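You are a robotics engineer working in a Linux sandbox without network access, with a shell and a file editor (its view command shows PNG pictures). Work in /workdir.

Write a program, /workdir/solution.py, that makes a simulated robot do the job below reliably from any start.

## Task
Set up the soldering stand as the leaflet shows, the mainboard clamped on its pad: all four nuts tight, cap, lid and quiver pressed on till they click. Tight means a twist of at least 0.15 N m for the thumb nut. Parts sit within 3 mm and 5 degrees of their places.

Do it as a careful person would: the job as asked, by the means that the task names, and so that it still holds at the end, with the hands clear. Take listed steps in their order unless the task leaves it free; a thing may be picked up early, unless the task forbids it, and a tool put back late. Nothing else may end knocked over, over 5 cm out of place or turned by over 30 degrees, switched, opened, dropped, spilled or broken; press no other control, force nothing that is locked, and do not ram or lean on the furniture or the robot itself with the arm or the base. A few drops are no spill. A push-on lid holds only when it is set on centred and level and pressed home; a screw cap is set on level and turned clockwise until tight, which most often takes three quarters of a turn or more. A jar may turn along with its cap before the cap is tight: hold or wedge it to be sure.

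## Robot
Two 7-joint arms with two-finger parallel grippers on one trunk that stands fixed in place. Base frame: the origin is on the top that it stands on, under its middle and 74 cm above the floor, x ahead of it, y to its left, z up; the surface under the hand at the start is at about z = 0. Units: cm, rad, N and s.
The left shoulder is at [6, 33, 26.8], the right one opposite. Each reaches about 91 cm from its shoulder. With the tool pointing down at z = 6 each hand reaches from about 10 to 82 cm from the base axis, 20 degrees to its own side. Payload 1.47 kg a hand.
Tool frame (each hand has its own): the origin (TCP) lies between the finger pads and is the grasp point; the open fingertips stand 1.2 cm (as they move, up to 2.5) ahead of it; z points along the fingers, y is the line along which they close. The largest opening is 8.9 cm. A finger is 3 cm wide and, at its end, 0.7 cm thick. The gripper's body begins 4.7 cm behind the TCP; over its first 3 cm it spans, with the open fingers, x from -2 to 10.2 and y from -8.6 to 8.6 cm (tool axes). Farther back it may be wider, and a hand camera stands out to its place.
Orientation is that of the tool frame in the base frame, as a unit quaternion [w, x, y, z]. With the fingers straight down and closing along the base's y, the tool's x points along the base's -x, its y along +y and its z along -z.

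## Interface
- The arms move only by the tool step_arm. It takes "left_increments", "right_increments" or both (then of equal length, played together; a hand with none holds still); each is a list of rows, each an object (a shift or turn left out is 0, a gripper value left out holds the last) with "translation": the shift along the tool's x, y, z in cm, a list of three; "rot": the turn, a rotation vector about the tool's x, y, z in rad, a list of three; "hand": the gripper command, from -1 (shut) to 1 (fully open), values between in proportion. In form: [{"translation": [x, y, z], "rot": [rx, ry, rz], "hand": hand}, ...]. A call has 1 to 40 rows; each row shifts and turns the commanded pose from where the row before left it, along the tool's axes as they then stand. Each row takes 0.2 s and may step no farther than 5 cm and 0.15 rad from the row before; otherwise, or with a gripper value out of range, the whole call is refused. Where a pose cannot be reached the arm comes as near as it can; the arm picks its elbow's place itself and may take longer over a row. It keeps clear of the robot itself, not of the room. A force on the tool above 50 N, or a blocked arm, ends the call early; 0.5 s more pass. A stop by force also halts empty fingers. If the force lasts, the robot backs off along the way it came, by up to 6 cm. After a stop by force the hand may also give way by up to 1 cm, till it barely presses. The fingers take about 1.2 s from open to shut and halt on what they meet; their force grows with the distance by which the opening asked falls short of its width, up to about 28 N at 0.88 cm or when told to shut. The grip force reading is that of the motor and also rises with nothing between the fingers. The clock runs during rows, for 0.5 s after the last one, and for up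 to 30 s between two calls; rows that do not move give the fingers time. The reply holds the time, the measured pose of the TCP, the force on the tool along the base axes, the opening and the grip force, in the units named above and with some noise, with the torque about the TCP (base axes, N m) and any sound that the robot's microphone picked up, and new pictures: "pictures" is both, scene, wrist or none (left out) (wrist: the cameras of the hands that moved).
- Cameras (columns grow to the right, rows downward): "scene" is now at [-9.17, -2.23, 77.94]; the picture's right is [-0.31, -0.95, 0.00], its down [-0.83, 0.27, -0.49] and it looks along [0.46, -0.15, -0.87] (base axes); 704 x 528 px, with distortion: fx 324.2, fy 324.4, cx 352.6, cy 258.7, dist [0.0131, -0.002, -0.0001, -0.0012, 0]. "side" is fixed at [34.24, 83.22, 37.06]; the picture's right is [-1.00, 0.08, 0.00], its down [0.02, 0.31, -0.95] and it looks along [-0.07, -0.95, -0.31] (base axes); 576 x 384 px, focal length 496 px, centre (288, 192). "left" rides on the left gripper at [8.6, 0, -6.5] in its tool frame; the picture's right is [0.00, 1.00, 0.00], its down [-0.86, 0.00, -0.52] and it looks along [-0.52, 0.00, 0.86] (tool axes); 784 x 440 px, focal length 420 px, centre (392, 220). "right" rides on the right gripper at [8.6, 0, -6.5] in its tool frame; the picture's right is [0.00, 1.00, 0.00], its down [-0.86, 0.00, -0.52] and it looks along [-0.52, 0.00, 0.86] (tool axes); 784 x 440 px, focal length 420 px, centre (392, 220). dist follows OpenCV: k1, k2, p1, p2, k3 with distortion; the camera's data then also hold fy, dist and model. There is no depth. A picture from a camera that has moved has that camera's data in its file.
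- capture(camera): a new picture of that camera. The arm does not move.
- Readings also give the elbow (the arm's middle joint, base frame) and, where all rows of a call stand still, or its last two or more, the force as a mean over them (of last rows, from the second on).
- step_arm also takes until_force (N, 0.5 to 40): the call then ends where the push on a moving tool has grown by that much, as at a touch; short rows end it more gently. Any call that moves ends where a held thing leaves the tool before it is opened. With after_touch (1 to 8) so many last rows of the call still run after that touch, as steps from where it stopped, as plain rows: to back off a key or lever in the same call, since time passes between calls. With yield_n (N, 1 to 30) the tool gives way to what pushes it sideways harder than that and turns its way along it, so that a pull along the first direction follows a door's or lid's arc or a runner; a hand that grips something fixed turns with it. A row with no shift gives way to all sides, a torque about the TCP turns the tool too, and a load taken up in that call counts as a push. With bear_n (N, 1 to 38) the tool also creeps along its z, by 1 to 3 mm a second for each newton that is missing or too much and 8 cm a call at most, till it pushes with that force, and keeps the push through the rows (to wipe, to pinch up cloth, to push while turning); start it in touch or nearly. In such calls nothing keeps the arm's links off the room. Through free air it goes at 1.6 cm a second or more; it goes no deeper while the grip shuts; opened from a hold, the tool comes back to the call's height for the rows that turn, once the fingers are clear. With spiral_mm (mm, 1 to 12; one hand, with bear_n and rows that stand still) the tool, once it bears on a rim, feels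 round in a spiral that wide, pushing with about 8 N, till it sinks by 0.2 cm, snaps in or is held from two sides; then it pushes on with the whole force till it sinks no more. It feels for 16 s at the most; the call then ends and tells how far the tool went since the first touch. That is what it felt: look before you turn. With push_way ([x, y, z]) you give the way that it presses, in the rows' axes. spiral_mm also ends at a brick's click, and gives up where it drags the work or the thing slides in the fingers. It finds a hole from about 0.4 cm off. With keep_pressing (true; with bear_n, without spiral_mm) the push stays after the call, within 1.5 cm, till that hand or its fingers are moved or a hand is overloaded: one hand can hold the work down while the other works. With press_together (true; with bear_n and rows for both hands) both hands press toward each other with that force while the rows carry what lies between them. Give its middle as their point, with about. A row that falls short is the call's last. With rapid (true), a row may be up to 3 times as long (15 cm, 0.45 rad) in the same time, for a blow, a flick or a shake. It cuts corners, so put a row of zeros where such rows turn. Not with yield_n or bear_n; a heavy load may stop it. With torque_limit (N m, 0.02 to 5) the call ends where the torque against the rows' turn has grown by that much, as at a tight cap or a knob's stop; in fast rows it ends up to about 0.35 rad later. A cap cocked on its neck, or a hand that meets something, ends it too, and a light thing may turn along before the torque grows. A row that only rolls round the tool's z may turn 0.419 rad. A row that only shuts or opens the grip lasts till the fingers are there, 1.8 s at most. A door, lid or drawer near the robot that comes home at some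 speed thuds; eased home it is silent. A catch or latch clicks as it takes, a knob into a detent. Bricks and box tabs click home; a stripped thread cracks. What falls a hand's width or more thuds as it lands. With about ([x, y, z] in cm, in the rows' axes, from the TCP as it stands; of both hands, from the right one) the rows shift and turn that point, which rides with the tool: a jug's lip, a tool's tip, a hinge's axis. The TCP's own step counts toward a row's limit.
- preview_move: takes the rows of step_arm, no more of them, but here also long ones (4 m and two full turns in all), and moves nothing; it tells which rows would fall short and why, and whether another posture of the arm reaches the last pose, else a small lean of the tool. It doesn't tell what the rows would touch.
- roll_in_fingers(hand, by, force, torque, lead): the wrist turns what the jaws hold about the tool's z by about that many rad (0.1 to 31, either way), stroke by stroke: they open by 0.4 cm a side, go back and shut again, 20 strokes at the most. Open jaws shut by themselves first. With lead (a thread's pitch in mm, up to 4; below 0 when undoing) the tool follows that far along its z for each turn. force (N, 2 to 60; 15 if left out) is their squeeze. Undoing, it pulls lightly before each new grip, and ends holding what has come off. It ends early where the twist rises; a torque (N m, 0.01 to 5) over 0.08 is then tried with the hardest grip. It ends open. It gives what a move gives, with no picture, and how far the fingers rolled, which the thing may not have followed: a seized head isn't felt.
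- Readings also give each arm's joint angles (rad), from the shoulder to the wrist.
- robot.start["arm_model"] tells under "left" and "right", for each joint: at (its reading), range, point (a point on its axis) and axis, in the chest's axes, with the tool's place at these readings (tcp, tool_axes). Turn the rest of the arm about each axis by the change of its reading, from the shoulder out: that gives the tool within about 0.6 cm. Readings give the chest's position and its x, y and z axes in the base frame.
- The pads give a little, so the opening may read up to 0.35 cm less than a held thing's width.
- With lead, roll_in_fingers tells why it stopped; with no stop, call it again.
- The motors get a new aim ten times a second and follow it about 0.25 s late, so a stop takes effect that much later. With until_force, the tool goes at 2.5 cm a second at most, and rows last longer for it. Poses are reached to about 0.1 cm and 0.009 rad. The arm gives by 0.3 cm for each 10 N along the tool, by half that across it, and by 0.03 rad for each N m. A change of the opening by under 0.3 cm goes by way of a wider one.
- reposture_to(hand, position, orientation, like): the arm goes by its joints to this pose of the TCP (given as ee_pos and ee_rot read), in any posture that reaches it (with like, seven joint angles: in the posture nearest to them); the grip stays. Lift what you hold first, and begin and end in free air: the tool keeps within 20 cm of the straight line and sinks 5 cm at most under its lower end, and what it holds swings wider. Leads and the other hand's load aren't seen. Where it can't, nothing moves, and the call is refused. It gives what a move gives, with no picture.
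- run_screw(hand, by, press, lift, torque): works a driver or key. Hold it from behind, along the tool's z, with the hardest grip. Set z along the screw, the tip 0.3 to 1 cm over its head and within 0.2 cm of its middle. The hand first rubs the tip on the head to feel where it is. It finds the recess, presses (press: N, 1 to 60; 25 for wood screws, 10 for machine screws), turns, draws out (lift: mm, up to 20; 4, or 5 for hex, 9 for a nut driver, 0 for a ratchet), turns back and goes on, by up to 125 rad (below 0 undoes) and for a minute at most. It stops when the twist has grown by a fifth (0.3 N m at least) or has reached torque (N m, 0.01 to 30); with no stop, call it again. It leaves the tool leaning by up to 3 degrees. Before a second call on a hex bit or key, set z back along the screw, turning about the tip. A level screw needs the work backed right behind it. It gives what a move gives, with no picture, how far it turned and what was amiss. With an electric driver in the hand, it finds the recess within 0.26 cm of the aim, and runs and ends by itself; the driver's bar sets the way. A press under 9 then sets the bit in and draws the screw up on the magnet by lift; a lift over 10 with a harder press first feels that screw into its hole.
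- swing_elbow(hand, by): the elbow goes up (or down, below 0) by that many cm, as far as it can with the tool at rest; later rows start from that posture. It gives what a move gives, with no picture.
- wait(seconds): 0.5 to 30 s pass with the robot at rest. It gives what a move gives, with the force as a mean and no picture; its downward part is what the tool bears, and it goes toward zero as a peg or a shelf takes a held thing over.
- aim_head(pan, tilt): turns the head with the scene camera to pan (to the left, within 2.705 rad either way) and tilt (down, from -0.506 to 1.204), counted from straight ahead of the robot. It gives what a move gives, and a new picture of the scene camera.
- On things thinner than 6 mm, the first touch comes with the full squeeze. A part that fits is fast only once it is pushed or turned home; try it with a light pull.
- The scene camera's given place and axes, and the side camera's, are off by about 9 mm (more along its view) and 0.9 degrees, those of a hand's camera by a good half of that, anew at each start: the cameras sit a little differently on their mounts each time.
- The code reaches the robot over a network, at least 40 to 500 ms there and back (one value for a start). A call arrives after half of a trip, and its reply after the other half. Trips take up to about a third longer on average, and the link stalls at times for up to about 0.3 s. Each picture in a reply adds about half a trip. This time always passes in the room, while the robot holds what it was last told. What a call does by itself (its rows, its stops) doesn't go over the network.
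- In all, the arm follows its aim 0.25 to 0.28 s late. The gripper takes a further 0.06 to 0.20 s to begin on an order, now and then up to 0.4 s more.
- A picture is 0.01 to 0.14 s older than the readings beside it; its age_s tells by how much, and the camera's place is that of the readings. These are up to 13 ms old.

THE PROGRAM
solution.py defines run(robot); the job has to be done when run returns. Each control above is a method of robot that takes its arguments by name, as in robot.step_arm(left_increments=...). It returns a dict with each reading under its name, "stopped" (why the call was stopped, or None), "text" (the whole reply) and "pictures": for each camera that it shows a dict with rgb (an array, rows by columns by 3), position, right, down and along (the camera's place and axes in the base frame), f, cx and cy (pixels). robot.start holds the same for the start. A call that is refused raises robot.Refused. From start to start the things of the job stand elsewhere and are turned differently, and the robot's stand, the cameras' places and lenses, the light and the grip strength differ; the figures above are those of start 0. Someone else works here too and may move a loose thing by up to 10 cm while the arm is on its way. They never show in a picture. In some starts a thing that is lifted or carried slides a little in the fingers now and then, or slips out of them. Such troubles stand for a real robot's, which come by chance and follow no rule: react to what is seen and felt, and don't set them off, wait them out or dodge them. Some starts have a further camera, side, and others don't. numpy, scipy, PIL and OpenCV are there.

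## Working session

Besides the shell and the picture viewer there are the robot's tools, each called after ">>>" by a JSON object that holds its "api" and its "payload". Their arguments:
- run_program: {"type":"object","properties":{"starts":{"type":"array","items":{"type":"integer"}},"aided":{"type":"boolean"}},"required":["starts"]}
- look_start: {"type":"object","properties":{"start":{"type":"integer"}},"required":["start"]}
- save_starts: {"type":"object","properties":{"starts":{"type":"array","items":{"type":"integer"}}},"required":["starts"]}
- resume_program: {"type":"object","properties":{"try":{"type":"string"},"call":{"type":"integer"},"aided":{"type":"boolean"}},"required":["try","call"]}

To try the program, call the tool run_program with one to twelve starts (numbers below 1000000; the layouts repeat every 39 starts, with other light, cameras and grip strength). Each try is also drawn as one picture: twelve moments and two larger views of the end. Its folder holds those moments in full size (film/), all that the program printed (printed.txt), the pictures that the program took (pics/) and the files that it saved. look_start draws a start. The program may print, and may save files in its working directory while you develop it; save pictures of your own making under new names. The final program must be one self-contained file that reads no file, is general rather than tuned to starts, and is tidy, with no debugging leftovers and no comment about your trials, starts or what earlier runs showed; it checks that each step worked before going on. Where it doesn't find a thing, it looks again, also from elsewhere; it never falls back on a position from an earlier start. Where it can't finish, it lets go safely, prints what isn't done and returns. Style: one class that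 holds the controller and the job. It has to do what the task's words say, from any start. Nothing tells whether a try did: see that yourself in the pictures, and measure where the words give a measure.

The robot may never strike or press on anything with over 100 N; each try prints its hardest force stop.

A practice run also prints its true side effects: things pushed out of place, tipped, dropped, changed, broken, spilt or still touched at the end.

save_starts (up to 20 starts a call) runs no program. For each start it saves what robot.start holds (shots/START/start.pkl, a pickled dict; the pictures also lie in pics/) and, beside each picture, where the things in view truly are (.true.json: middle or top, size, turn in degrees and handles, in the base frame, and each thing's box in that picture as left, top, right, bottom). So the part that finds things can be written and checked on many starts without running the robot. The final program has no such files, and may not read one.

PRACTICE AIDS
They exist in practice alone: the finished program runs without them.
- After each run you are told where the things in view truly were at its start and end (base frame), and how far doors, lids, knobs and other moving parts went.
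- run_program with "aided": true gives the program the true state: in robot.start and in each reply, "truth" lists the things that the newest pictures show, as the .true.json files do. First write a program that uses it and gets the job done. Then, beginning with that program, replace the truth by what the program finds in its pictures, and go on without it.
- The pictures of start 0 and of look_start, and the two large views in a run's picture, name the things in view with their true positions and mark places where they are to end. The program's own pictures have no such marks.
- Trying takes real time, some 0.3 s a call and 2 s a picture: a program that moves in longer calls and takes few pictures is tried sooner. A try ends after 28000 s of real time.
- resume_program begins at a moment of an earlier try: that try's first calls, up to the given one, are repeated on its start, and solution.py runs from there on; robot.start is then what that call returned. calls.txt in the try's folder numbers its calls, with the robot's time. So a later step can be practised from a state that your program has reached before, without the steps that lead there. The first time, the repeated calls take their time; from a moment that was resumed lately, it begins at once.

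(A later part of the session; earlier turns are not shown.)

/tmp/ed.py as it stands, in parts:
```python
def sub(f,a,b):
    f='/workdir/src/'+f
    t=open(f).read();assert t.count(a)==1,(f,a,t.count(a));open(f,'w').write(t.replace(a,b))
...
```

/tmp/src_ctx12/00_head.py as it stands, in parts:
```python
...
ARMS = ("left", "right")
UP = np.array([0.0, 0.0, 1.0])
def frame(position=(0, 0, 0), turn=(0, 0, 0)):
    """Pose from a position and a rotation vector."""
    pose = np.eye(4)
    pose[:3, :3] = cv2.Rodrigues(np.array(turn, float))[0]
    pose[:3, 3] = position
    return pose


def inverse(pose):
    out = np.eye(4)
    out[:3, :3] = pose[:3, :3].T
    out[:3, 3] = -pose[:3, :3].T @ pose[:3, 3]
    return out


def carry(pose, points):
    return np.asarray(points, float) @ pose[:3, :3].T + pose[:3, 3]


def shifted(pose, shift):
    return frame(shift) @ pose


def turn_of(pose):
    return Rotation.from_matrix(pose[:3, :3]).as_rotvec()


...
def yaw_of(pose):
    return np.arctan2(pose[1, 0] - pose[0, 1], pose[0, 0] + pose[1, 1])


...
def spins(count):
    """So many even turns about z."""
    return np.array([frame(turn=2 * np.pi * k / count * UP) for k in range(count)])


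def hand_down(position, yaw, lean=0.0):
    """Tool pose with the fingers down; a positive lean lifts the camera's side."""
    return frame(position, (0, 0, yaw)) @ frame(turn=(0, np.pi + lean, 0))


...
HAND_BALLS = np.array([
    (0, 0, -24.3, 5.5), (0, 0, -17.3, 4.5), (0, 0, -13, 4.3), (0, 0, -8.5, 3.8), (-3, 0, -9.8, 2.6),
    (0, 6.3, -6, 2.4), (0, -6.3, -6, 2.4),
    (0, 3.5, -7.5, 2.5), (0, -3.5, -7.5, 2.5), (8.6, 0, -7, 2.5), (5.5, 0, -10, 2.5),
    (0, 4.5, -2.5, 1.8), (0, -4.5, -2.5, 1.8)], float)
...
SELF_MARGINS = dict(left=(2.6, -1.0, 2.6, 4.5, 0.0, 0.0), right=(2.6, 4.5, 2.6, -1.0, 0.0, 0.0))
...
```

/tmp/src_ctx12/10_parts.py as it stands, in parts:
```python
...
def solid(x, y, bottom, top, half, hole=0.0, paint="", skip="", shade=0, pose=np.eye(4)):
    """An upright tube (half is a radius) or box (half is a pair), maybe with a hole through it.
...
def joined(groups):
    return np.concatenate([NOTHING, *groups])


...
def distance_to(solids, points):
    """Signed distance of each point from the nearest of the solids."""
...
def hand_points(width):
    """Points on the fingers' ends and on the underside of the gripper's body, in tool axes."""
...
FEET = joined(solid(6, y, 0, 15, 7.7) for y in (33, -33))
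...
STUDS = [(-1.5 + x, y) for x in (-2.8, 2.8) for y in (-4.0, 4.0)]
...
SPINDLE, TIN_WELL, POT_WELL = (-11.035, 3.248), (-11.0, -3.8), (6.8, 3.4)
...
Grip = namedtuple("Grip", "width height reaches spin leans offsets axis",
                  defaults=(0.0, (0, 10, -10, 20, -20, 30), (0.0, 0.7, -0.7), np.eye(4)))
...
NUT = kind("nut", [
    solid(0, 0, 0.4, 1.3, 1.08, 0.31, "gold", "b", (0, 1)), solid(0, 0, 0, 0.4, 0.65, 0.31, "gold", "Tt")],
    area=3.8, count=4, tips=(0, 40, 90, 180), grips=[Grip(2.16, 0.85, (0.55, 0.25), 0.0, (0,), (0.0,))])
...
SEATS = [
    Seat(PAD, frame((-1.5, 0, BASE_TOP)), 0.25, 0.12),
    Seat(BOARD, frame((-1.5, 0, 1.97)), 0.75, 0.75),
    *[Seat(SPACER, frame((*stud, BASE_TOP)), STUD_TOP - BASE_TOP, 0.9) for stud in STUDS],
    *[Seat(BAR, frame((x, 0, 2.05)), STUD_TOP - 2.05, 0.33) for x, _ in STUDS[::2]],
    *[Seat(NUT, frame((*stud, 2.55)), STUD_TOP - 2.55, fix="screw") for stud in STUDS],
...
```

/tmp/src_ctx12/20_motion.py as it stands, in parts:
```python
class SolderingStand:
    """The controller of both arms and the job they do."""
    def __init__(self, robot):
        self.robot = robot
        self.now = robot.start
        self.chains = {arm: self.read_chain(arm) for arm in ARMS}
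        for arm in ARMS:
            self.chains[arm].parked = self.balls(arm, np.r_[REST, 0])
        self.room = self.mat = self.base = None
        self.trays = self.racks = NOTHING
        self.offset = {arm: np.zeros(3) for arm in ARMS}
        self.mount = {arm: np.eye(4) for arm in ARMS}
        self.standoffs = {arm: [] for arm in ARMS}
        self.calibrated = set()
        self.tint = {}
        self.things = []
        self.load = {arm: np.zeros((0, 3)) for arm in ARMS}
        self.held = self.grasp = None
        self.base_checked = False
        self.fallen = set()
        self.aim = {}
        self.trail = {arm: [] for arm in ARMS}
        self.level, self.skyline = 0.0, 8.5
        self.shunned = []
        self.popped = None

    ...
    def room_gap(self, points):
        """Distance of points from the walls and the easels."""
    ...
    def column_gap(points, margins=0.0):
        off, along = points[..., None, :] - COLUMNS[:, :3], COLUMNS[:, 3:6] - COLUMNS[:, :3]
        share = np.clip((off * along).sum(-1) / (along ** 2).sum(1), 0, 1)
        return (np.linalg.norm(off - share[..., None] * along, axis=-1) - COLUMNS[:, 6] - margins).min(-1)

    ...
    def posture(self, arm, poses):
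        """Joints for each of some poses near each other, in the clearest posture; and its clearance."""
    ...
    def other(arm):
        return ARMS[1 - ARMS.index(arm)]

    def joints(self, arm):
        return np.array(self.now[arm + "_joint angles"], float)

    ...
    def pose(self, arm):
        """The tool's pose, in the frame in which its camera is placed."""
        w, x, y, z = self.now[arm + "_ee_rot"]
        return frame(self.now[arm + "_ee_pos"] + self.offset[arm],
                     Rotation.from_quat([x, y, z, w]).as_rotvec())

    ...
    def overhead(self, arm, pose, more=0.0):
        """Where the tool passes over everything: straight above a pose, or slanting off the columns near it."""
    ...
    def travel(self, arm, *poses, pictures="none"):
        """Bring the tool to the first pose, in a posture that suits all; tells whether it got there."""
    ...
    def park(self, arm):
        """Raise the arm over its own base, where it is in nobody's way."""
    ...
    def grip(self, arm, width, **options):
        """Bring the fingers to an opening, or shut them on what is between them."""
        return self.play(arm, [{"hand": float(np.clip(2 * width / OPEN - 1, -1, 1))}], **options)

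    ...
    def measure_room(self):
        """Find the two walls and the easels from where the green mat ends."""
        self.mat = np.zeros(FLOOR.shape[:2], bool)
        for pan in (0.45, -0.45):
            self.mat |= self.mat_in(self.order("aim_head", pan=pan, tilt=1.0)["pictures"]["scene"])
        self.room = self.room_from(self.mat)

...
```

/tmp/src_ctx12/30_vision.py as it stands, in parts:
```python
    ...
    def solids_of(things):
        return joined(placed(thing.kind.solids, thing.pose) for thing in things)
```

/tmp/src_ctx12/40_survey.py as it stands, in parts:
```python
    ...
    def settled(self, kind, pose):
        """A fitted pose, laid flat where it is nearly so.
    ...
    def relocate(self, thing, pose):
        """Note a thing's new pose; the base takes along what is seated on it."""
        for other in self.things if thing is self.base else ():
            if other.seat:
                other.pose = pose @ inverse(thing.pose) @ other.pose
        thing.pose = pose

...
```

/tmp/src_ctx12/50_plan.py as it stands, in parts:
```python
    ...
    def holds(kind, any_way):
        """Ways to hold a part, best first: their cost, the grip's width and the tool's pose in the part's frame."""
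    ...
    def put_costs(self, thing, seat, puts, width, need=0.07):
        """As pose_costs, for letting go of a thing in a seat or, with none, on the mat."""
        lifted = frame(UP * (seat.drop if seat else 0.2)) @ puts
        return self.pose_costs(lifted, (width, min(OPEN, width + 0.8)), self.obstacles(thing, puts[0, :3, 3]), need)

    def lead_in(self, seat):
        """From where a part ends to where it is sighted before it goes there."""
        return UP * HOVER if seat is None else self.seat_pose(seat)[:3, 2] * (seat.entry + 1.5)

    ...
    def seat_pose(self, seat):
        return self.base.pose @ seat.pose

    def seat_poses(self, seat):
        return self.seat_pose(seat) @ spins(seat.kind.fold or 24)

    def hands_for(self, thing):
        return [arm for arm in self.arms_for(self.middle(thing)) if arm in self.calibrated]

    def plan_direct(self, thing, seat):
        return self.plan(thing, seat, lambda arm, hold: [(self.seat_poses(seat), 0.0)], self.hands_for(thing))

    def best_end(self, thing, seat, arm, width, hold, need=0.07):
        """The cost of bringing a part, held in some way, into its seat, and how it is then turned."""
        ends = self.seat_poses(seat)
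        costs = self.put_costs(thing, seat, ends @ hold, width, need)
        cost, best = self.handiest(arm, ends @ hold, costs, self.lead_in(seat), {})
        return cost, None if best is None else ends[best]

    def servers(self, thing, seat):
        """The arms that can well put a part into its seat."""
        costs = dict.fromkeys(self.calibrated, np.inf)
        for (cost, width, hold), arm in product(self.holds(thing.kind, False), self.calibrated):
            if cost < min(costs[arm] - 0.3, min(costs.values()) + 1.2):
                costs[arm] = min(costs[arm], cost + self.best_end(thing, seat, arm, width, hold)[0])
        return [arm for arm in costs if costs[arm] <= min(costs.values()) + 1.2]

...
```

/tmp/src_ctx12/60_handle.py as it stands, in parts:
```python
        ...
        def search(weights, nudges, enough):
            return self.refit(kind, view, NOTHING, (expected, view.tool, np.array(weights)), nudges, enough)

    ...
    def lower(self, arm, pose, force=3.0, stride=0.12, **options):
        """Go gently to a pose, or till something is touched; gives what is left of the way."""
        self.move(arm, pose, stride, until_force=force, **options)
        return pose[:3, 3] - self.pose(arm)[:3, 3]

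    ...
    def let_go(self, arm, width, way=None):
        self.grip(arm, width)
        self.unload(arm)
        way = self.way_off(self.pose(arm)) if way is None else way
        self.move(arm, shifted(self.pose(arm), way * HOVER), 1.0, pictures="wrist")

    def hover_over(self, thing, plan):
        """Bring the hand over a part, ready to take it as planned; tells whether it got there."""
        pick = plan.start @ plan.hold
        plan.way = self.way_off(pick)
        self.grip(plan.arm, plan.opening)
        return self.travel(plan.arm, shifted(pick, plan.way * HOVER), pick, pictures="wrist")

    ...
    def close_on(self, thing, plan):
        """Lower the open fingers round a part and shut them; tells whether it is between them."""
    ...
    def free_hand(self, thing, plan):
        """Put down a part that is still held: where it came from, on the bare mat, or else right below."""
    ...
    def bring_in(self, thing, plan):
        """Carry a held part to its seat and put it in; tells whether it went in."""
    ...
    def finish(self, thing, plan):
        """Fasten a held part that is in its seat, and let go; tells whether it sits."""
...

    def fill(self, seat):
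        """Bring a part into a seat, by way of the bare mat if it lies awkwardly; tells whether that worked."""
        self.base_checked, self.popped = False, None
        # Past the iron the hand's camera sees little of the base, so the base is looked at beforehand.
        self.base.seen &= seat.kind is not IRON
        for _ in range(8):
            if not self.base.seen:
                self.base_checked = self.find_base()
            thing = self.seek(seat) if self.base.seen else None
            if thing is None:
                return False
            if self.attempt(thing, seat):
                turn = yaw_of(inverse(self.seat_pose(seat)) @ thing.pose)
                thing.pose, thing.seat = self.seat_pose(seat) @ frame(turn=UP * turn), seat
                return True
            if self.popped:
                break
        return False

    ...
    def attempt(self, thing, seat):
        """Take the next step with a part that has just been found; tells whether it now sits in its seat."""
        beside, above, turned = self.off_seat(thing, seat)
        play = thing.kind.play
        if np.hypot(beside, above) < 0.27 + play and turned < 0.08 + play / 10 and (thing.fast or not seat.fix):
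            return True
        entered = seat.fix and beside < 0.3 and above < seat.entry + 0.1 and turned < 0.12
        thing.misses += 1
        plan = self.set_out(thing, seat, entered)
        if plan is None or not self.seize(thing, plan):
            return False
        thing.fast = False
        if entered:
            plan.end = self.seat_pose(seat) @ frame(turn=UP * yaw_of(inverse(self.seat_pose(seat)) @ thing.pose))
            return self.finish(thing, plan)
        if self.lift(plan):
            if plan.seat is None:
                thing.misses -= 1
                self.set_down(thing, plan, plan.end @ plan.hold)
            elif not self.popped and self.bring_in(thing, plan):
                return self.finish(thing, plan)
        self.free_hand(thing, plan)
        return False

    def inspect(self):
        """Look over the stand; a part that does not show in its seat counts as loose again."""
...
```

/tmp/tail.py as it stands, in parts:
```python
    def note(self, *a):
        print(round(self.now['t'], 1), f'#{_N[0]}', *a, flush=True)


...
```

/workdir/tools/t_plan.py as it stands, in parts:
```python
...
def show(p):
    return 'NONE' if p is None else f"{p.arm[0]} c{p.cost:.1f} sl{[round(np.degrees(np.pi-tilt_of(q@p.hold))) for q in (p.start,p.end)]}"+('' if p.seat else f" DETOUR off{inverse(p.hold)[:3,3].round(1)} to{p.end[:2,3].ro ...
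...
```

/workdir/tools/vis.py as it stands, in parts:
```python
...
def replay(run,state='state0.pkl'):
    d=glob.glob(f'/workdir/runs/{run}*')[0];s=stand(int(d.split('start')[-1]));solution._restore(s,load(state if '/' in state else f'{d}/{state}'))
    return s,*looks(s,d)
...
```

```bash
cd /workdir/tools; grep -n "^NUT = " -A5 ../src/10_parts.py; grep -n "^SPACER = " -A4 ../src/10_parts.py; grep -n "Seat(NUT" -B2 -A1 ../src/10_parts.py; grep -n "^SWIVELS\|^FOLDS\|^ROLL_\|^SHORT_" -A1 ../src/00_head.py ../src/10_parts.py; cat > t_tmp.py <<'EOF'
from t_rec import *
s,L,view=replay('025_start223','state10.pkl');s.note=lambda *a:None;s.shunned=[]
t=[t for t in s.things if t.kind is NUT and not t.seat][0];t.pose=s.settled(t.kind,t.pose)
print([ (x.pose[:2,3].round(1).tolist(),round(np.degrees(yaw_of(x.pose)))) for x in s.things if x.kind is NUT and x.seat])
for k in (10,11):
  seat=SEATS[k];print(k,s.seat_pose(seat)[:3,3].round(1))
  for cost,width,hold in s.holds(NUT,False)[:3]:
    puts=s.seat_poses(seat)@hold
    c=s.put_costs(t,seat,puts,width);print(' hold',hold[:3,3].round(1),'fair',np.isfinite(c).sum(),len(c))
    for arm in ARMS:
        balls = HAND_BALLS[:, :3] @ puts[:, :3, :3].transpose(0, 2, 1) + puts[:, None, :3, 3]
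        gaps = (np.minimum(s.column_gap(balls, SELF_MARGINS[arm]), s.room_gap(balls)) - HAND_BALLS[:, 3]).min(1)
        out=[]
        for j in np.flatnonzero(np.isfinite(c)&(gaps>0)):
          h=shifted(puts[j],s.lead_in(seat));out.append((round(np.degrees(np.arctan2(puts[j,1,0],puts[j,0,0]))),round(gaps[j],1),[round(s.posture(arm,p)[1],1) for p in ([puts[j]],[s.overhead(arm,h),h,puts[j]])]))
        print('   ',arm,round(gaps.max(),1),out[:9])
EOF
python3 t_tmp.py 2>&1 | sed 's/np.float64//g;s/(\([-0-9.]*\))/\1/g' | cut -c1-260
```

```text
252:NUT = kind("nut", [
253-    solid(0, 0, 0.4, 1.3, 1.08, 0.31, "gold", "b", (0, 1)), solid(0, 0, 0, 0.4, 0.65, 0.31, "gold", "Tt")],
254-    area=3.8, count=4, tips=(0, 40, 90, 180), grips=[Grip(2.16, 0.85, (0.55, 0.25), 0.0, (0,), (0.0,))])
255-TIN = kind("tin", [
256-    solid(0, 0, 1.0, 1.69, 1.87, paint="orange"), solid(0, 0, 0, 1.0, 1.81, paint="orange", skip="T"),
257-    solid(0, 0, 1.68, 1.692, 1.61, 0, "white", "BS", 1)], area=12, tips=(0, 90), grips=[Grip(3.74, 1.3, (0.6, 0.4))])
249:SPACER = kind("spacer", [solid(0, 0, 0, 1.045, 0.695, 0.355, "black", "b", (0, 1))],
250-              area=1.8, count=4, tips=(0, 90), reversible=True,
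251-              grips=[Grip(1.4, 0.6, (0.35, 0.15, 0.03, -0.08), 0.0, (0, 10, -10, 15, -15, 20, -20, 30), (0.0, 0.35, -0.35, 0.9, -0.9))])
252-NUT = kind("nut", [
253-    solid(0, 0, 0.4, 1.3, 1.08, 0.31, "gold", "b", (0, 1)), solid(0, 0, 0, 0.4, 0.65, 0.31, "gold", "Tt")],
298-    *[Seat(SPACER, frame((*stud, BASE_TOP)), STUD_TOP - BASE_TOP, 0.9) for stud in STUDS],
299-    *[Seat(BAR, frame((x, 0, 2.05)), STUD_TOP - 2.05, 0.33) for x, _ in STUDS[::2]],
300:    *[Seat(NUT, frame((*stud, 2.55)), STUD_TOP - 2.55, fix="screw") for stud in STUDS],
301-    Seat(TIN, frame((*TIN_WELL, BASE_TOP)), 0.48),
../src/00_head.py:92:SWIVELS = [(angle, None) for angle in (0.0, 0.5, -0.5, 1.0, -1.0)]
../src/00_head.py:93:FOLDS = [(-1.3, back) for back in (-1.0, -1.25, -1.5)]
../src/00_head.py-94-
--
../src/10_parts.py:292:ROLL_SPAN, SHORT_STROKE = 22.0, 0.8
../src/10_parts.py:293:ROLL_COST = 3.0
../src/10_parts.py-294-QUIVER_SEAT = frame((*QUIVER_WELL, BASE_TOP))
[([19.3, -17.7], 105), ([27.3, -17.7], -150)]
10 [ 19.2 -23.3   2.5]
 hold [-0.   0.   2.8] fair 20 24
    left -0.9 []
    right 3.3 [(90, 1.6, [0.0, 0.0]), (105, 0.5, [0.0, 0.0]), (150, 0.6, [0.0, 0.0]), (165, 1.8, [0.0, 0.0]), (180, 0.3, [0.0, 0.0]), (-105, 0.7, [0.0, 0.0]), (-90, 1.6, [0.0, 0.0]), (-75, 0.5, [0.0, 0.0]), (-30, 0.6, [0.0, 0.0])]
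 hold [-0.   0.   3.1] fair 20 24
    left -0.8 []
    right 3.3 [(90, 1.6, [0.0, 0.0]), (105, 0.5, [0.0, 0.0]), (150, 0.6, [0.0, 0.0]), (165, 1.8, [0.0, 0.0]), (180, 0.3, [0.0, 0.0]), (-105, 0.7, [0.0, 0.0]), (-90, 1.6, [0.0, 0.0]), (-75, 0.5, [0.0, 0.0]), (-30, 0.6, [0.0, 0.0])]
11 [ 27.2 -23.3   2.6]
 hold [-0.   0.   2.8] fair 24 24
    left 6.0 [(90, 6.0, [5.7, 3.8]), (105, 6.0, [6.0, 3.2]), (120, 6.0, [5.7, 3.1]), (135, 6.0, [5.7, 3.6]), (150, 6.0, [5.7, 4.6]), (165, 6.0, [5.7, 3.3]), (180, 5.2, [5.2, 3.8]), (-165, 4.4, [4.4, 3.1]), (-150, 4.3, [4.3, 3.0])]
    right 10.1 [(90, 7.5, [2.5, 2.5]), (105, 6.8, [2.5, 2.5]), (120, 6.8, [2.5, 2.5]), (135, 7.3, [2.5, 2.5]), (150, 8.3, [2.5, 2.5]), (165, 7.2, [2.5, 2.5]), (180, 5.5, [2.5, 2.5]), (-165, 4.5, [2.5, 2.5]), (-150, 4.4, [2.5, 2.5])]
 hold [-0.   0.   3.1] fair 24 24
    left 6.0 [(90, 6.0, [5.7, 3.8]), (105, 6.0, [6.0, 3.2]), (120, 6.0, [5.7, 3.1]), (135, 6.0, [5.7, 3.6]), (150, 6.0, [5.7, 4.6]), (165, 6.0, [5.7, 3.3]), (180, 5.0, [5.0, 3.7]), (-165, 4.2, [4.2, 3.0]), (-150, 4.1, [4.1, 2.9])]
    right 10.1 [(90, 7.5, [2.5, 2.5]), (105, 6.8, [2.5, 2.5]), (120, 6.8, [2.5, 2.5]), (135, 7.3, [2.5, 2.5]), (150, 8.3, [2.5, 2.5]), (165, 7.2, [2.5, 2.5]), (180, 5.5, [2.5, 2.5]), (-165, 4.5, [2.5, 2.5]), (-150, 4.4, [2.5, 3.9])]
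```

```bash
cd /workdir; grep -h "#18[5-9] \|#19[0-2] " runs/025_start215/log.txt | sed 's/ F\[[^]]*\]//;s/ {[^}]*}//' | cut -c1-330; grep -h "would meet" runs/025_start208/log.txt runs/025_start213/log.txt  runs/025_start197/log.txt runs/025_start227/log.txt runs/025_start223/log.txt runs/025_start199/log.txt| sed 's/ F\[[^]]*\]//;s/ {[^}]*}//;s/| None.*//' | cut -c1-170; grep -n "def hand_points" -A24 src/10_parts.py; grep -n "^FEET" -A2 src/*.py; grep -n "^LINK_BALLS" -A6 src/00_head.py
```

```text
#185 t434.9 reposture_to r n0 swing<assume<approach<travel -> [22.51, -33.23, 14.03] w2.86 g0.1 q[-1.35, 0.31, 1.35, 2.42, -0.15, 1.71, -2.9] | None | 
#186 t436.1 step_arm r n3 approach<travel<hover_over<s -> [17.28, -33.19, 7.57] w2.86 g0.0 q[-1.37, 0.5, 1.28, 2.62, -0.32, 1.51, -2.74] | None | right hand out of reach, approached as far as the arm can: row 3 (row 3: the arm would meet the robot's body; short by 0.4 cm and 0.0 rad)
#187 t437.5 step_arm r n7 lower<close_on<seize<attempt -> [17.19, -33.06, 6.92] w2.86 g0.1 q[-1.35, 0.52, 1.25, 2.62, -0.34, 1.49, -2.73] | None | right hand out of reach, approached as far as the arm can: row 3 (row 3: the arm would meet the robot's body; short by 0.4 cm and 0.0 rad)
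#188 t445.4 step_arm r n36 lower<close_on<seize<attempt -> [17.12, -33.18, 4.43] w2.86 g0.1 q[-1.25, 0.59, 1.12, 2.61, -0.41, 1.44, -2.69] | None | 
#189 t449.1 step_arm r n15 lower<push<close_on<seize<at -> [17.14, -33.1, 2.8] w2.86 g0.0 q[-1.19, 0.65, 1.04, 2.6, -0.46, 1.4, -2.66] | None | 
#190 t450.3 step_arm r n1 grip<close_on<seize<attempt< -> [17.05, -33.07, 2.8] w0.01 g20.2 q[-1.2, 0.65, 1.05, 2.6, -0.46, 1.4, -2.66] | None | 
#191 t451.8 step_arm r n1 grip<let_go<seize<attempt<fi -> [17.04, -33.07, 2.8] w2.79 g0.1 q[-1.2, 0.65, 1.05, 2.6, -0.46, 1.4, -2.66] | None | 
#192 t452.7 step_arm r n5 let_go<seize<attempt<fill<_f -> [17.06, -33.06, 3.21] w2.79 g0.1 q[-1.21, 0.63, 1.07, 2.61, -0.45, 1.41, -2.67] | None | right hand out of reach, approached as far as the arm can: row 1 (row 1: the arm would meet the robot's body; short by 0.5 cm and 0.0 rad)
#298 t867.7 step_arm l n3 approach<travel<hover_over<s -> [16.61, 35.42, 8.0] w3.54 g0.1 q[-0.23, -0.57, -0.0, 3.01, 0.0, 1.23, -0.0] 
#299 t869.0 step_arm l n7 lower<close_on<seize<attempt -> [16.57, 35.45, 7.72] w3.54 g0.0 q[-0.23, -0.56, -0.0, 3.01, 0.0, 1.22, -0.0] 
#303 t885.2 step_arm l n11 lower<lift<attempt<fill<_fil -> [16.52, 35.35, 4.32] w2.04 g23.2 q[-0.22, -0.41, -0.0, 3.05, 0.0, 1.03, -0.0] 
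#562 t1815.2 step_arm r n3 approach<travel<hover_over<s -> [0.08, -24.39, 8.16] w6.4 g0.1 q[2.45, -0.63, -0.36, 3.02, -0.18, 1.26, 0.18] 
#563 t1816.1 step_arm r n8 lower<close_on<seize<attempt -> [0.18, -24.36, 8.1] w6.4 g0.0 q[2.45, -0.63, -0.36, 3.02, -0.18, 1.26, 0.18] 
#568 t1837.4 step_arm r n11 lower<lift<attempt<fill<_fil -> [0.27, -24.15, 4.3] w4.83 g25.1 q[2.44, -0.44, -0.38, 3.05, -0.17, 1.04, 0.15] 
135:def hand_points(width):
136-    """Points on the fingers' ends and on the underside of the gripper's body, in tool axes."""
137-    tip = fingertip(width)
138-    ends = [(x, side * (width / 2 + out), tip - back) for x in np.linspace(-1.5, 1.5, 7) for side in (-1, 1)
139-            for back, thick in ((0, 0.7), (1.1, 0.7), (2.2, 1.25), (4.0, 1.4)) for out in (0, thick)]
140-    body = [(x, y, -4.7) for x in (-2, 0, 2) for y in np.linspace(-1, 1, 9) * (4.5 + width / 2.2)]
141-    body += [(x, y, -4.7) for x in (4, 6, 8, 10.2) for y in (-2.5, 0, 2.5)]
142-    body += [(x, y, z) for x, z in ((4.3, -11), (4.3, -14), (-3.5, -7.9), (-5.3, -7.9), (-5.3, -11.7), (-4.3, -14))
143-             for y in (-2.2, 0, 2.2)]
144-    return np.array(ends + body, float)
145-
146-
147-# ---------------------------------------------------------------- the things
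148-
149-# A colour is told by its logarithms, counted from the mat's: red and blue against
150-# green, cool (blue against red), light, and glint (light against its surroundings).
151-SOFTNESS = dict(red=0.06, blue=0.06, cool=0.04, light=0.2, glint=0.2)
152-PAINTS = {
153-    "mat": [dict(red=(-0.1, 0.09), blue=(-0.12, 0.1), light=(-0.8, 0.5))],
154-    "white": [dict(red=(0.11, 0.36), blue=(-0.05, 0.24), light=(0.25, 9))],
155-    "slate": [dict(red=(0.07, 0.3), blue=(0.08, 0.35), cool=(-0.05, 0.2), light=(-0.8, 0.5))],
156-    "grey": [dict(red=(0.09, 0.26), cool=(-0.1, 0.1), light=(-0.25, 0.5))],
157-    "black": [dict(red=(-0.1, 0.45), blue=(-0.22, 0.3), light=(-9, -0.7)),
158-              dict(red=(0.1, 0.3), blue=(0.06, 0.25), light=(-9, -0.25))],
159-    "board": [dict(red=(-2, 0.6), blue=(0.08, 2), cool=(-0.09, 2), light=(-9, 0.4)), dict(light=(-9, -0.4))],
src/10_parts.py:167:FEET = joined(solid(6, y, 0, 15, 7.7) for y in (33, -33))
src/10_parts.py-168-BASE_TOP, TRAY_TOP = 1.0, 0.5
src/10_parts.py-169-STUDS = [(-1.5 + x, y) for x in (-2.8, 2.8) for y in (-4.0, 4.0)]
97:LINK_BALLS = {
98-    2: [(0, 0, 12, 7.5), (0, 0, 21, 7.0)],
99-    3: [(5.25, 0, 29.3, 9.5)],
100-    4: [(-1, 0, 37, 7.5), (-2.5, 0, 46, 5.5), (-2.5, 0, 55, 6.0)],
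101-    5: [(-2.5, 0, 63.6, 7.5)],
102-}
103-HAND_BALLS = np.array([
```

```bash
cd /workdir; grep -n "def hand_down" -A6 src/00_head.py; grep -n "def rows_to\|def move" -A22 src/20_motion.py | sed -n 1,32p; grep -n "^BASE = " -A12 src/10_parts.py | cut -c1-150; grep -n "SPINDLE" src/*.py | cut -c1-120; cat > ex9.py <<'EOF'
def run(robot):
    s=SolderingStand(robot);s.cap=1e9
    for arm in ARMS: s.park(arm)
    s.measure_room();arm='right';s.grip(arm,2.2)
    def rows(a,poses):
        out=[]
        for b in poses:
            d=inverse(a)@b;out.append(dict(translation=d[:3,3].tolist(),rot=turn_of(d).tolist()));a=b
        return out
    for yaw,sg in ((0.,1),(np.pi,-1)):
      for lean in (30,40,50,60):
        cands=[hand_down((6+13,-33,.5),yaw,np.radians(l))@frame((0,0,-2.45)) for l in (lean,-lean)]
        p=min(cands,key=lambda c:c[0,2]);p=shifted(p,UP*1.5*np.sin(np.radians(lean)))
        hi=shifted(p,(2,0,9))
        if not s.travel(arm,hi): print(yaw,lean,'no travel');continue
        P=[shifted(p,(2,0,4)),p]+[shifted(p,(-.2*k,0,0)) for k in range(1,38)]
        r=robot.preview_move(right_increments=rows(s.pose(arm),P))
        m=re.search(r'row (\d+)',r['text']);k=int(m.group(1))-1 if m else len(P)-1
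        pts=carry(P[k],hand_points(2.2));R=np.hypot(pts[:,0]-6,pts[:,1]+33)
        print(round(yaw),lean,'x',p[:3,0].round(1),'row',k,'minR',R.min().round(2),'at z',pts[R.argmin(),2].round(1),'tipR',round(13-.2*(k-1),1),s.joints(arm).round(2),r['text'][:170].replace('\n',' '))
EOF
./mk.sh ex9.py
```

```text
73:def hand_down(position, yaw, lean=0.0):
74-    """Tool pose with the fingers down; a positive lean lifts the camera's side."""
75-    return frame(position, (0, 0, yaw)) @ frame(turn=(0, np.pi + lean, 0))
76-
77-
78-def fingertip(width):
79-    """How far the fingertips stand ahead of the TCP at this opening."""
327:    def move(self, arm, pose, stride=3.0, **options):
328-        """A short straight move, counted from the pose that the arm was last told where that is known."""
329-        start = self.aim.get(arm, self.pose(arm))
330-        self.aim[arm] = pose
331-        self.play(arm, self.rows(start, pose, stride), **options)
332-        if np.linalg.norm((self.pose(arm) - pose)[:3, 3]) > 0.6:
333-            self.aim = {}
334-        return self.now
335-
336-    def overhead(self, arm, pose, more=0.0):
337-        """Where the tool passes over everything: straight above a pose, or slanting off the columns near it."""
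338-        ways = max(0.0, more - self.headroom(arm, pose)) * (UP + SLANTS)
339-        balls = carry(pose, HAND_BALLS[:, :3]) + ways[:, None]
340-        gaps = (self.column_gap(balls) - HAND_BALLS[:, 3]).min(1)
341-        way = ways[np.argmax(np.minimum(gaps, 8.0) - 0.2 * np.linalg.norm(ways[:, :2], axis=1))]
342-        if way[:2].any() and self.hand_gap([shifted(pose, share * way) for share in (0.2, 0.4, 0.6)], OPEN * 0.7,
343-                                           self.obstacles(near=pose[:3, 3], feet=False)).min() < 1.5:
344-            way = ways[0]
345-        return shifted(pose, way)
346-
347-    def rise(self, arm, more=0.0):
348-        if self.headroom(arm, self.pose(arm)) < more - 1.0:
349-            self.move(arm, self.overhead(arm, self.pose(arm), more))
219:BASE = kind("base", [
220-    solid(0, 0, 0, BASE_TOP, (14.5, 7), paint="slate", skip="S"),
221-    wall((-1.5, 0), 0.25, (4.45, 3.15), 0.15), wall(TIN_WELL, 0.5, 2.3, 0.23), wall(POT_WELL, 0.5, 2.8, 0.345),
222-    wall(WIPER_WELL, 0.48, (2.46, 1.865), 0.165), wall(QUIVER_WELL, 0.57, (1.7, 1.7), 0.235),
223-    solid(*SPINDLE, BASE_TOP, 4.0, 0.83, skip="B", shade=1), solid(*SPINDLE, 4.0, 4.7, 0.43, skip="B", shade=1),
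224-    *[solid(*stud, BASE_TOP, STUD_TOP, 0.3, skip="BT", shade=1) for stud in STUDS]], area=410, fold=1, lies=0.0)
225-TRAYS = [kind("tray", [solid(0, 0, 0, TRAY_TOP, (14, half), paint="white", skip="BS", shade=1)],
226-              area=500, fold=2, count=2, lies=0.0) for half in (9.5, 10.0)]
227-PAD = kind("pad", [
228-    solid(0, 0, 0, 0.73, (4.19, 2.9), paint="red", skip="S"),
229-    *[solid(x, 0, 0.73, 0.98, (0.255, 1.96), paint="red", skip="TBS") for x in (-3.52, 3.52)],
230-    *[solid(x, y, 0.73, 0.98, (0.85, 0.19), paint="red", skip="TBS") for x in (-2.31, 2.31) for y in (-2.6, 2.6)]],
231-    area=50, fold=2, grips=[Grip(5.8, 0.6, (0.38, 0.27, 0.15), offsets=(0.0, 0.7, -0.7, 1.5, -1.5, 2.3, -2.3)),
src/10_parts.py:171:SPINDLE, TIN_WELL, POT_WELL = (-11.035, 3.248), (-11.0, -3.8), (6.8, 3.4)
src/10_parts.py:223:    solid(*SPINDLE, BASE_TOP, 4.0, 0.83, skip="B", shade=1), solid(*SPINDLE, 4.0, 4.7, 0.43, skip="B
src/10_parts.py:302:    Seat(REEL, frame((*SPINDLE, BASE_TOP)), 3.7),
src/10_parts.py:303:    Seat(CAP, frame((*SPINDLE, 4.06)), 0.65, fix="click"),
```

>>> {"api": "run_program", "payload": {"starts": [0]}}

```text
start 0: the program ran to its end; ended at 37 s after 30 calls; force stops 0; side effects: none; picture: runs/026_start0/film.png
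truly, at the start (base frame, cm): soldering stand base middle [33.3, -17.0, 2.4], turned -90.0 degrees; small heat pad middle [24.7, 29.1, 0.5], turned 136.0 degrees; customer mainboard middle [27.6, 5.7, 1.5], turned -90.0 degrees; black spacer middle [10.5, -9.6, 0.5], turned -41.0 degrees; black spacer middle [15.9, 6.8, 0.5], turned 5.0 degrees; black spacer middle [36.2, 21.5, 0.5], turned 85.0 degrees; black spacer middle [30.5, 14.3, 1.0], turned -20.0 degrees; clamp bar middle [44.2, 10.5, 1.6], turned 0.0 degrees; clamp bar middle [48.8, 10.5, 1.6], turned 0.0 degrees; large solder reel middle [45.3, -37.2, 1.9], turned -95.0 degrees; sealed rosin tin middle [26.2, -40.1, 1.4], turned 110.0 degrees; brass wool pot middle [17.2, -10.6, 1.4], turned -174.0 degrees; tip wiper middle [17.4, -27.2, 0.7], turned -122.0 degrees; cordless iron middle [36.7, -52.3, 2.1], turned -90.0 degrees; thumb nut middle [35.9, 29.1, 0.7], turned 8.0 degrees; thumb nut middle [34.8, 9.2, 1.2], turned 146.0 degrees
truly, at the end (base frame, cm): soldering stand base middle [33.3, -17.0, 2.4], turned -90.0 degrees; small heat pad middle [24.7, 29.1, 0.5], turned 136.0 degrees; customer mainboard middle [27.6, 5.7, 1.5], turned -90.0 degrees; black spacer middle [10.5, -9.6, 0.5], turned -41.0 degrees; black spacer middle [15.9, 6.8, 0.5], turned 5.0 degrees; black spacer middle [36.2, 21.5, 0.5], turned 85.0 degrees; black spacer middle [30.5, 14.3, 1.0], turned -20.0 degrees; clamp bar middle [44.2, 10.5, 1.6], turned 0.0 degrees; clamp bar middle [48.8, 10.5, 1.6], turned 0.0 degrees; large solder reel middle [45.3, -37.2, 1.9], turned -95.0 degrees; sealed rosin tin middle [26.2, -40.1, 1.4], turned 110.0 degrees; brass wool pot middle [17.2, -10.6, 1.4], turned -174.0 degrees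; tip wiper middle [17.4, -27.2, 0.7], turned -122.0 degrees; cordless iron middle [36.7, -52.3, 2.1], turned -90.0 degrees; thumb nut middle [35.9, 29.1, 0.7], turned 8.0 degrees; thumb nut middle [34.8, 9.2, 1.2], turned 146.0 degrees
0 30 x [-0.9  0.   0.5] row 38 minR 0.34 at z 12.5 tipR 5.6 [-0.49 -0.52  0.5   2.78  0.19  1.36  2.94] every row is in reach
0 40 x [-0.8  0.   0.6] row 24 minR 5.18 at z 13.5 tipR 8.4 [-1.04 -0.48  1.04  2.64  0.28  1.49  2.8 ] right hand would fall short: row 25, 26, 27, 28, 29, 30, 31, 32, 33, 34, 35, 36, 37, 38, 39 (row 25: the arm would meet the robot's body; short by 0.5 cm and 0.0 rad; no 
0.0 50 no travel
0.0 60 no travel
3 30 x [ 0.9 -0.  -0.5] row 38 minR 4.41 at z 1.9 tipR 5.6 [ 0.   -0.45  0.    2.78  0.    1.34  0.  ] every row is in reach
3 40 x [ 0.8 -0.  -0.6] row 38 minR 4.55 at z 2.4 tipR 5.6 [-0.   -0.24  0.    2.66  0.    1.43 -0.  ] every row is in reach
3 50 x [ 0.6 -0.  -0.8] row 24 minR 7.47 at z 2.8 tipR 8.4 [-0.05 -0.04  0.05  2.53  0.    1.53 -0.01] right hand would fall short: row 25, 26, 27, 28, 29, 30, 31, 32, 33, 34, 35, 36, 37, 38, 39 (row 25: the arm would meet the robot's body; short by 0.4 cm and 0.0 rad; no 
3 60 x [ 0.5 -0.  -0.9] row 24 minR 7.68 at z 3.1 tipR 8.4 [-0.04  0.14  0.04  2.42 -0.    1.64  0.  ] right hand would fall short: row 25, 26, 27, 28, 29, 30, 31, 32, 33, 34, 35, 36, 37, 38, 39 (row 25: the arm would meet the robot's body; short by 0.4 cm and 0.0 rad; no
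```

```bash
cd /workdir; cat > /tmp/e1.py <<'EOF'
from ed import *
sub('10_parts.py',"solid(6, y, 0, 15, 7.7)","solid(6, y, 0, 15, 7.4)")
sub('10_parts.py','''for stud in STUDS]], area=410, fold=1, lies=0.0)''','''for stud in STUDS]], area=410, fold=1, lies=0.0,
    grips=[Grip(1.66, 3.3, (1.1,), spin, (0,), (0.0,), frame((*SPINDLE, 0))) for spin in np.arange(8) * np.pi / 4])''')
F='60_handle.py'
sub(F,'''    def fill(self, seat):
''','''    def make_room(self, thing, seat):
        """Draw the base a little way by its spindle if a seat lies too near an arm's foot for either hand."""
        here, (_, width, hold) = self.base.pose, self.holds(thing.kind, False)[0]

        def awkward(pose):
            self.relocate(self.base, pose)
            cost = min(self.best_end(thing, seat, arm, width, hold)[0] for arm in self.calibrated)
            self.relocate(self.base, here)
            return cost

        if np.isfinite(awkward(here)) or self.drawn:
            return False
        ends = np.array([shifted(here, BASE_SHIFT * way) for way in spins(12)[:, :3, 0]])
        around = joined([FEET, self.trays, self.solids_of(other for other in self.things[1:] if not other.seat)])
        outline = np.array([(x, y, 0.3) for x in np.linspace(-14.5, 14.5, 21) for y in np.linspace(-7, 7, 11)])
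        costs = np.array([awkward(end) + 3 * max(0.0, 0.5 - distance_to(around, carry(end, outline)).min()) for end in ends])
        self.note("room", costs.round(1))
        plan = self.plan(self.base, None, lambda arm, hold: [(ends, costs)], self.hands_for(self.base))
        if plan is None or not self.hover_over(self.base, plan):
            return False
        if self.close_on(self.base, plan):
            self.lower(plan.arm, plan.end @ plan.hold, 12.0, 0.2)
            self.drawn = True
        self.let_go(plan.arm, plan.opening)
        return True

    def fill(self, seat):
''')
sub(F,'''            if self.attempt(thing, seat):
''','''            if seat.fix == "screw" and self.make_room(thing, seat):
                self.base.seen = False
            elif self.attempt(thing, seat):
''')
sub(F,'''            elif not self.popped and self.bring_in(thing, plan):
                return self.finish(thing, plan)
        self.free_hand(thing, plan)
''','''            elif not self.popped and self.bring_in(thing, plan):
                return self.finish(thing, plan)
        # A part that would not come or would not go in may have pushed the base.
        self.base.seen &= plan.seat is None
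        self.free_hand(thing, plan)
''')
sub('20_motion.py',"        self.base_checked = False\n","        self.base_checked = self.drawn = False\n")
sub('10_parts.py',"ROLL_COST = 3.0\n","ROLL_COST = 3.0\nBASE_SHIFT = 3.3\n")
EOF
cd tools; python3 /tmp/e1.py; cd ..; ./mk.sh ex8.py "" ""; cd tools; cat > t_tmp.py <<'EOF'
from t_rec import *
s,L,view=replay('025_start223','state10.pkl');s.note=print;s.shunned=[]
t=[t for t in s.things if t.kind is NUT and not t.seat][0];t.pose=s.settled(t.kind,t.pose)
def ho(th,p): print(show(p),(p.end-p.start)[:3,3].round(1),(p.start@p.hold)[:3].round(1));s.pl=p;return False
s.hover_over=ho;t0=time.time();print(s.make_room(t,SEATS[10]),time.time()-t0,s.things[0] is s.base)
s.relocate(s.base,s.pl.end)
for k in (10,11): print(s.servers(t,SEATS[k]),show(s.plan_direct(t,SEATS[k])))
EOF
python3 t_tmp.py 2>&1 | sed 's/np.float64//g' | cut -c1-200; python3 t_st.py 025_start215:5:15.3,-33.1
```

```text
room [0.3 0.2 0.2 2.2 inf inf inf inf inf inf inf 1.8]
r c0.4 sl[0, 0] DETOUR off[-11.   -3.2   4.7] to[ 25. -19.] tilt0 [1.6 2.9 0. ] [[  0.    1.    0.   26.5]
 [  1.   -0.   -0.  -11. ]
 [ -0.    0.   -1.    4.7]]
False 3.736738920211792 True
['left', 'right'] l c3.5 sl[0, 0]
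['left', 'right'] r c2.3 sl[0, 0]
025_start215:5:15.3,-33.1 spacer [ 15.4 -33.2   0. ]
   NONE None | r c3.3 sl[30, 30] DETOUR off[0.6 0.  3.1] to[34.  5.] tilt0 27s
   NONE None | r c5.8 sl[60, 60] DETOUR off[-1.6  0.   2.5] to[34.  5.] tilt0 27s
   NONE None | r c7.2 sl[30, 30] DETOUR off[0.6 0.  3.1] to[34.  5.] tilt0 28s
```

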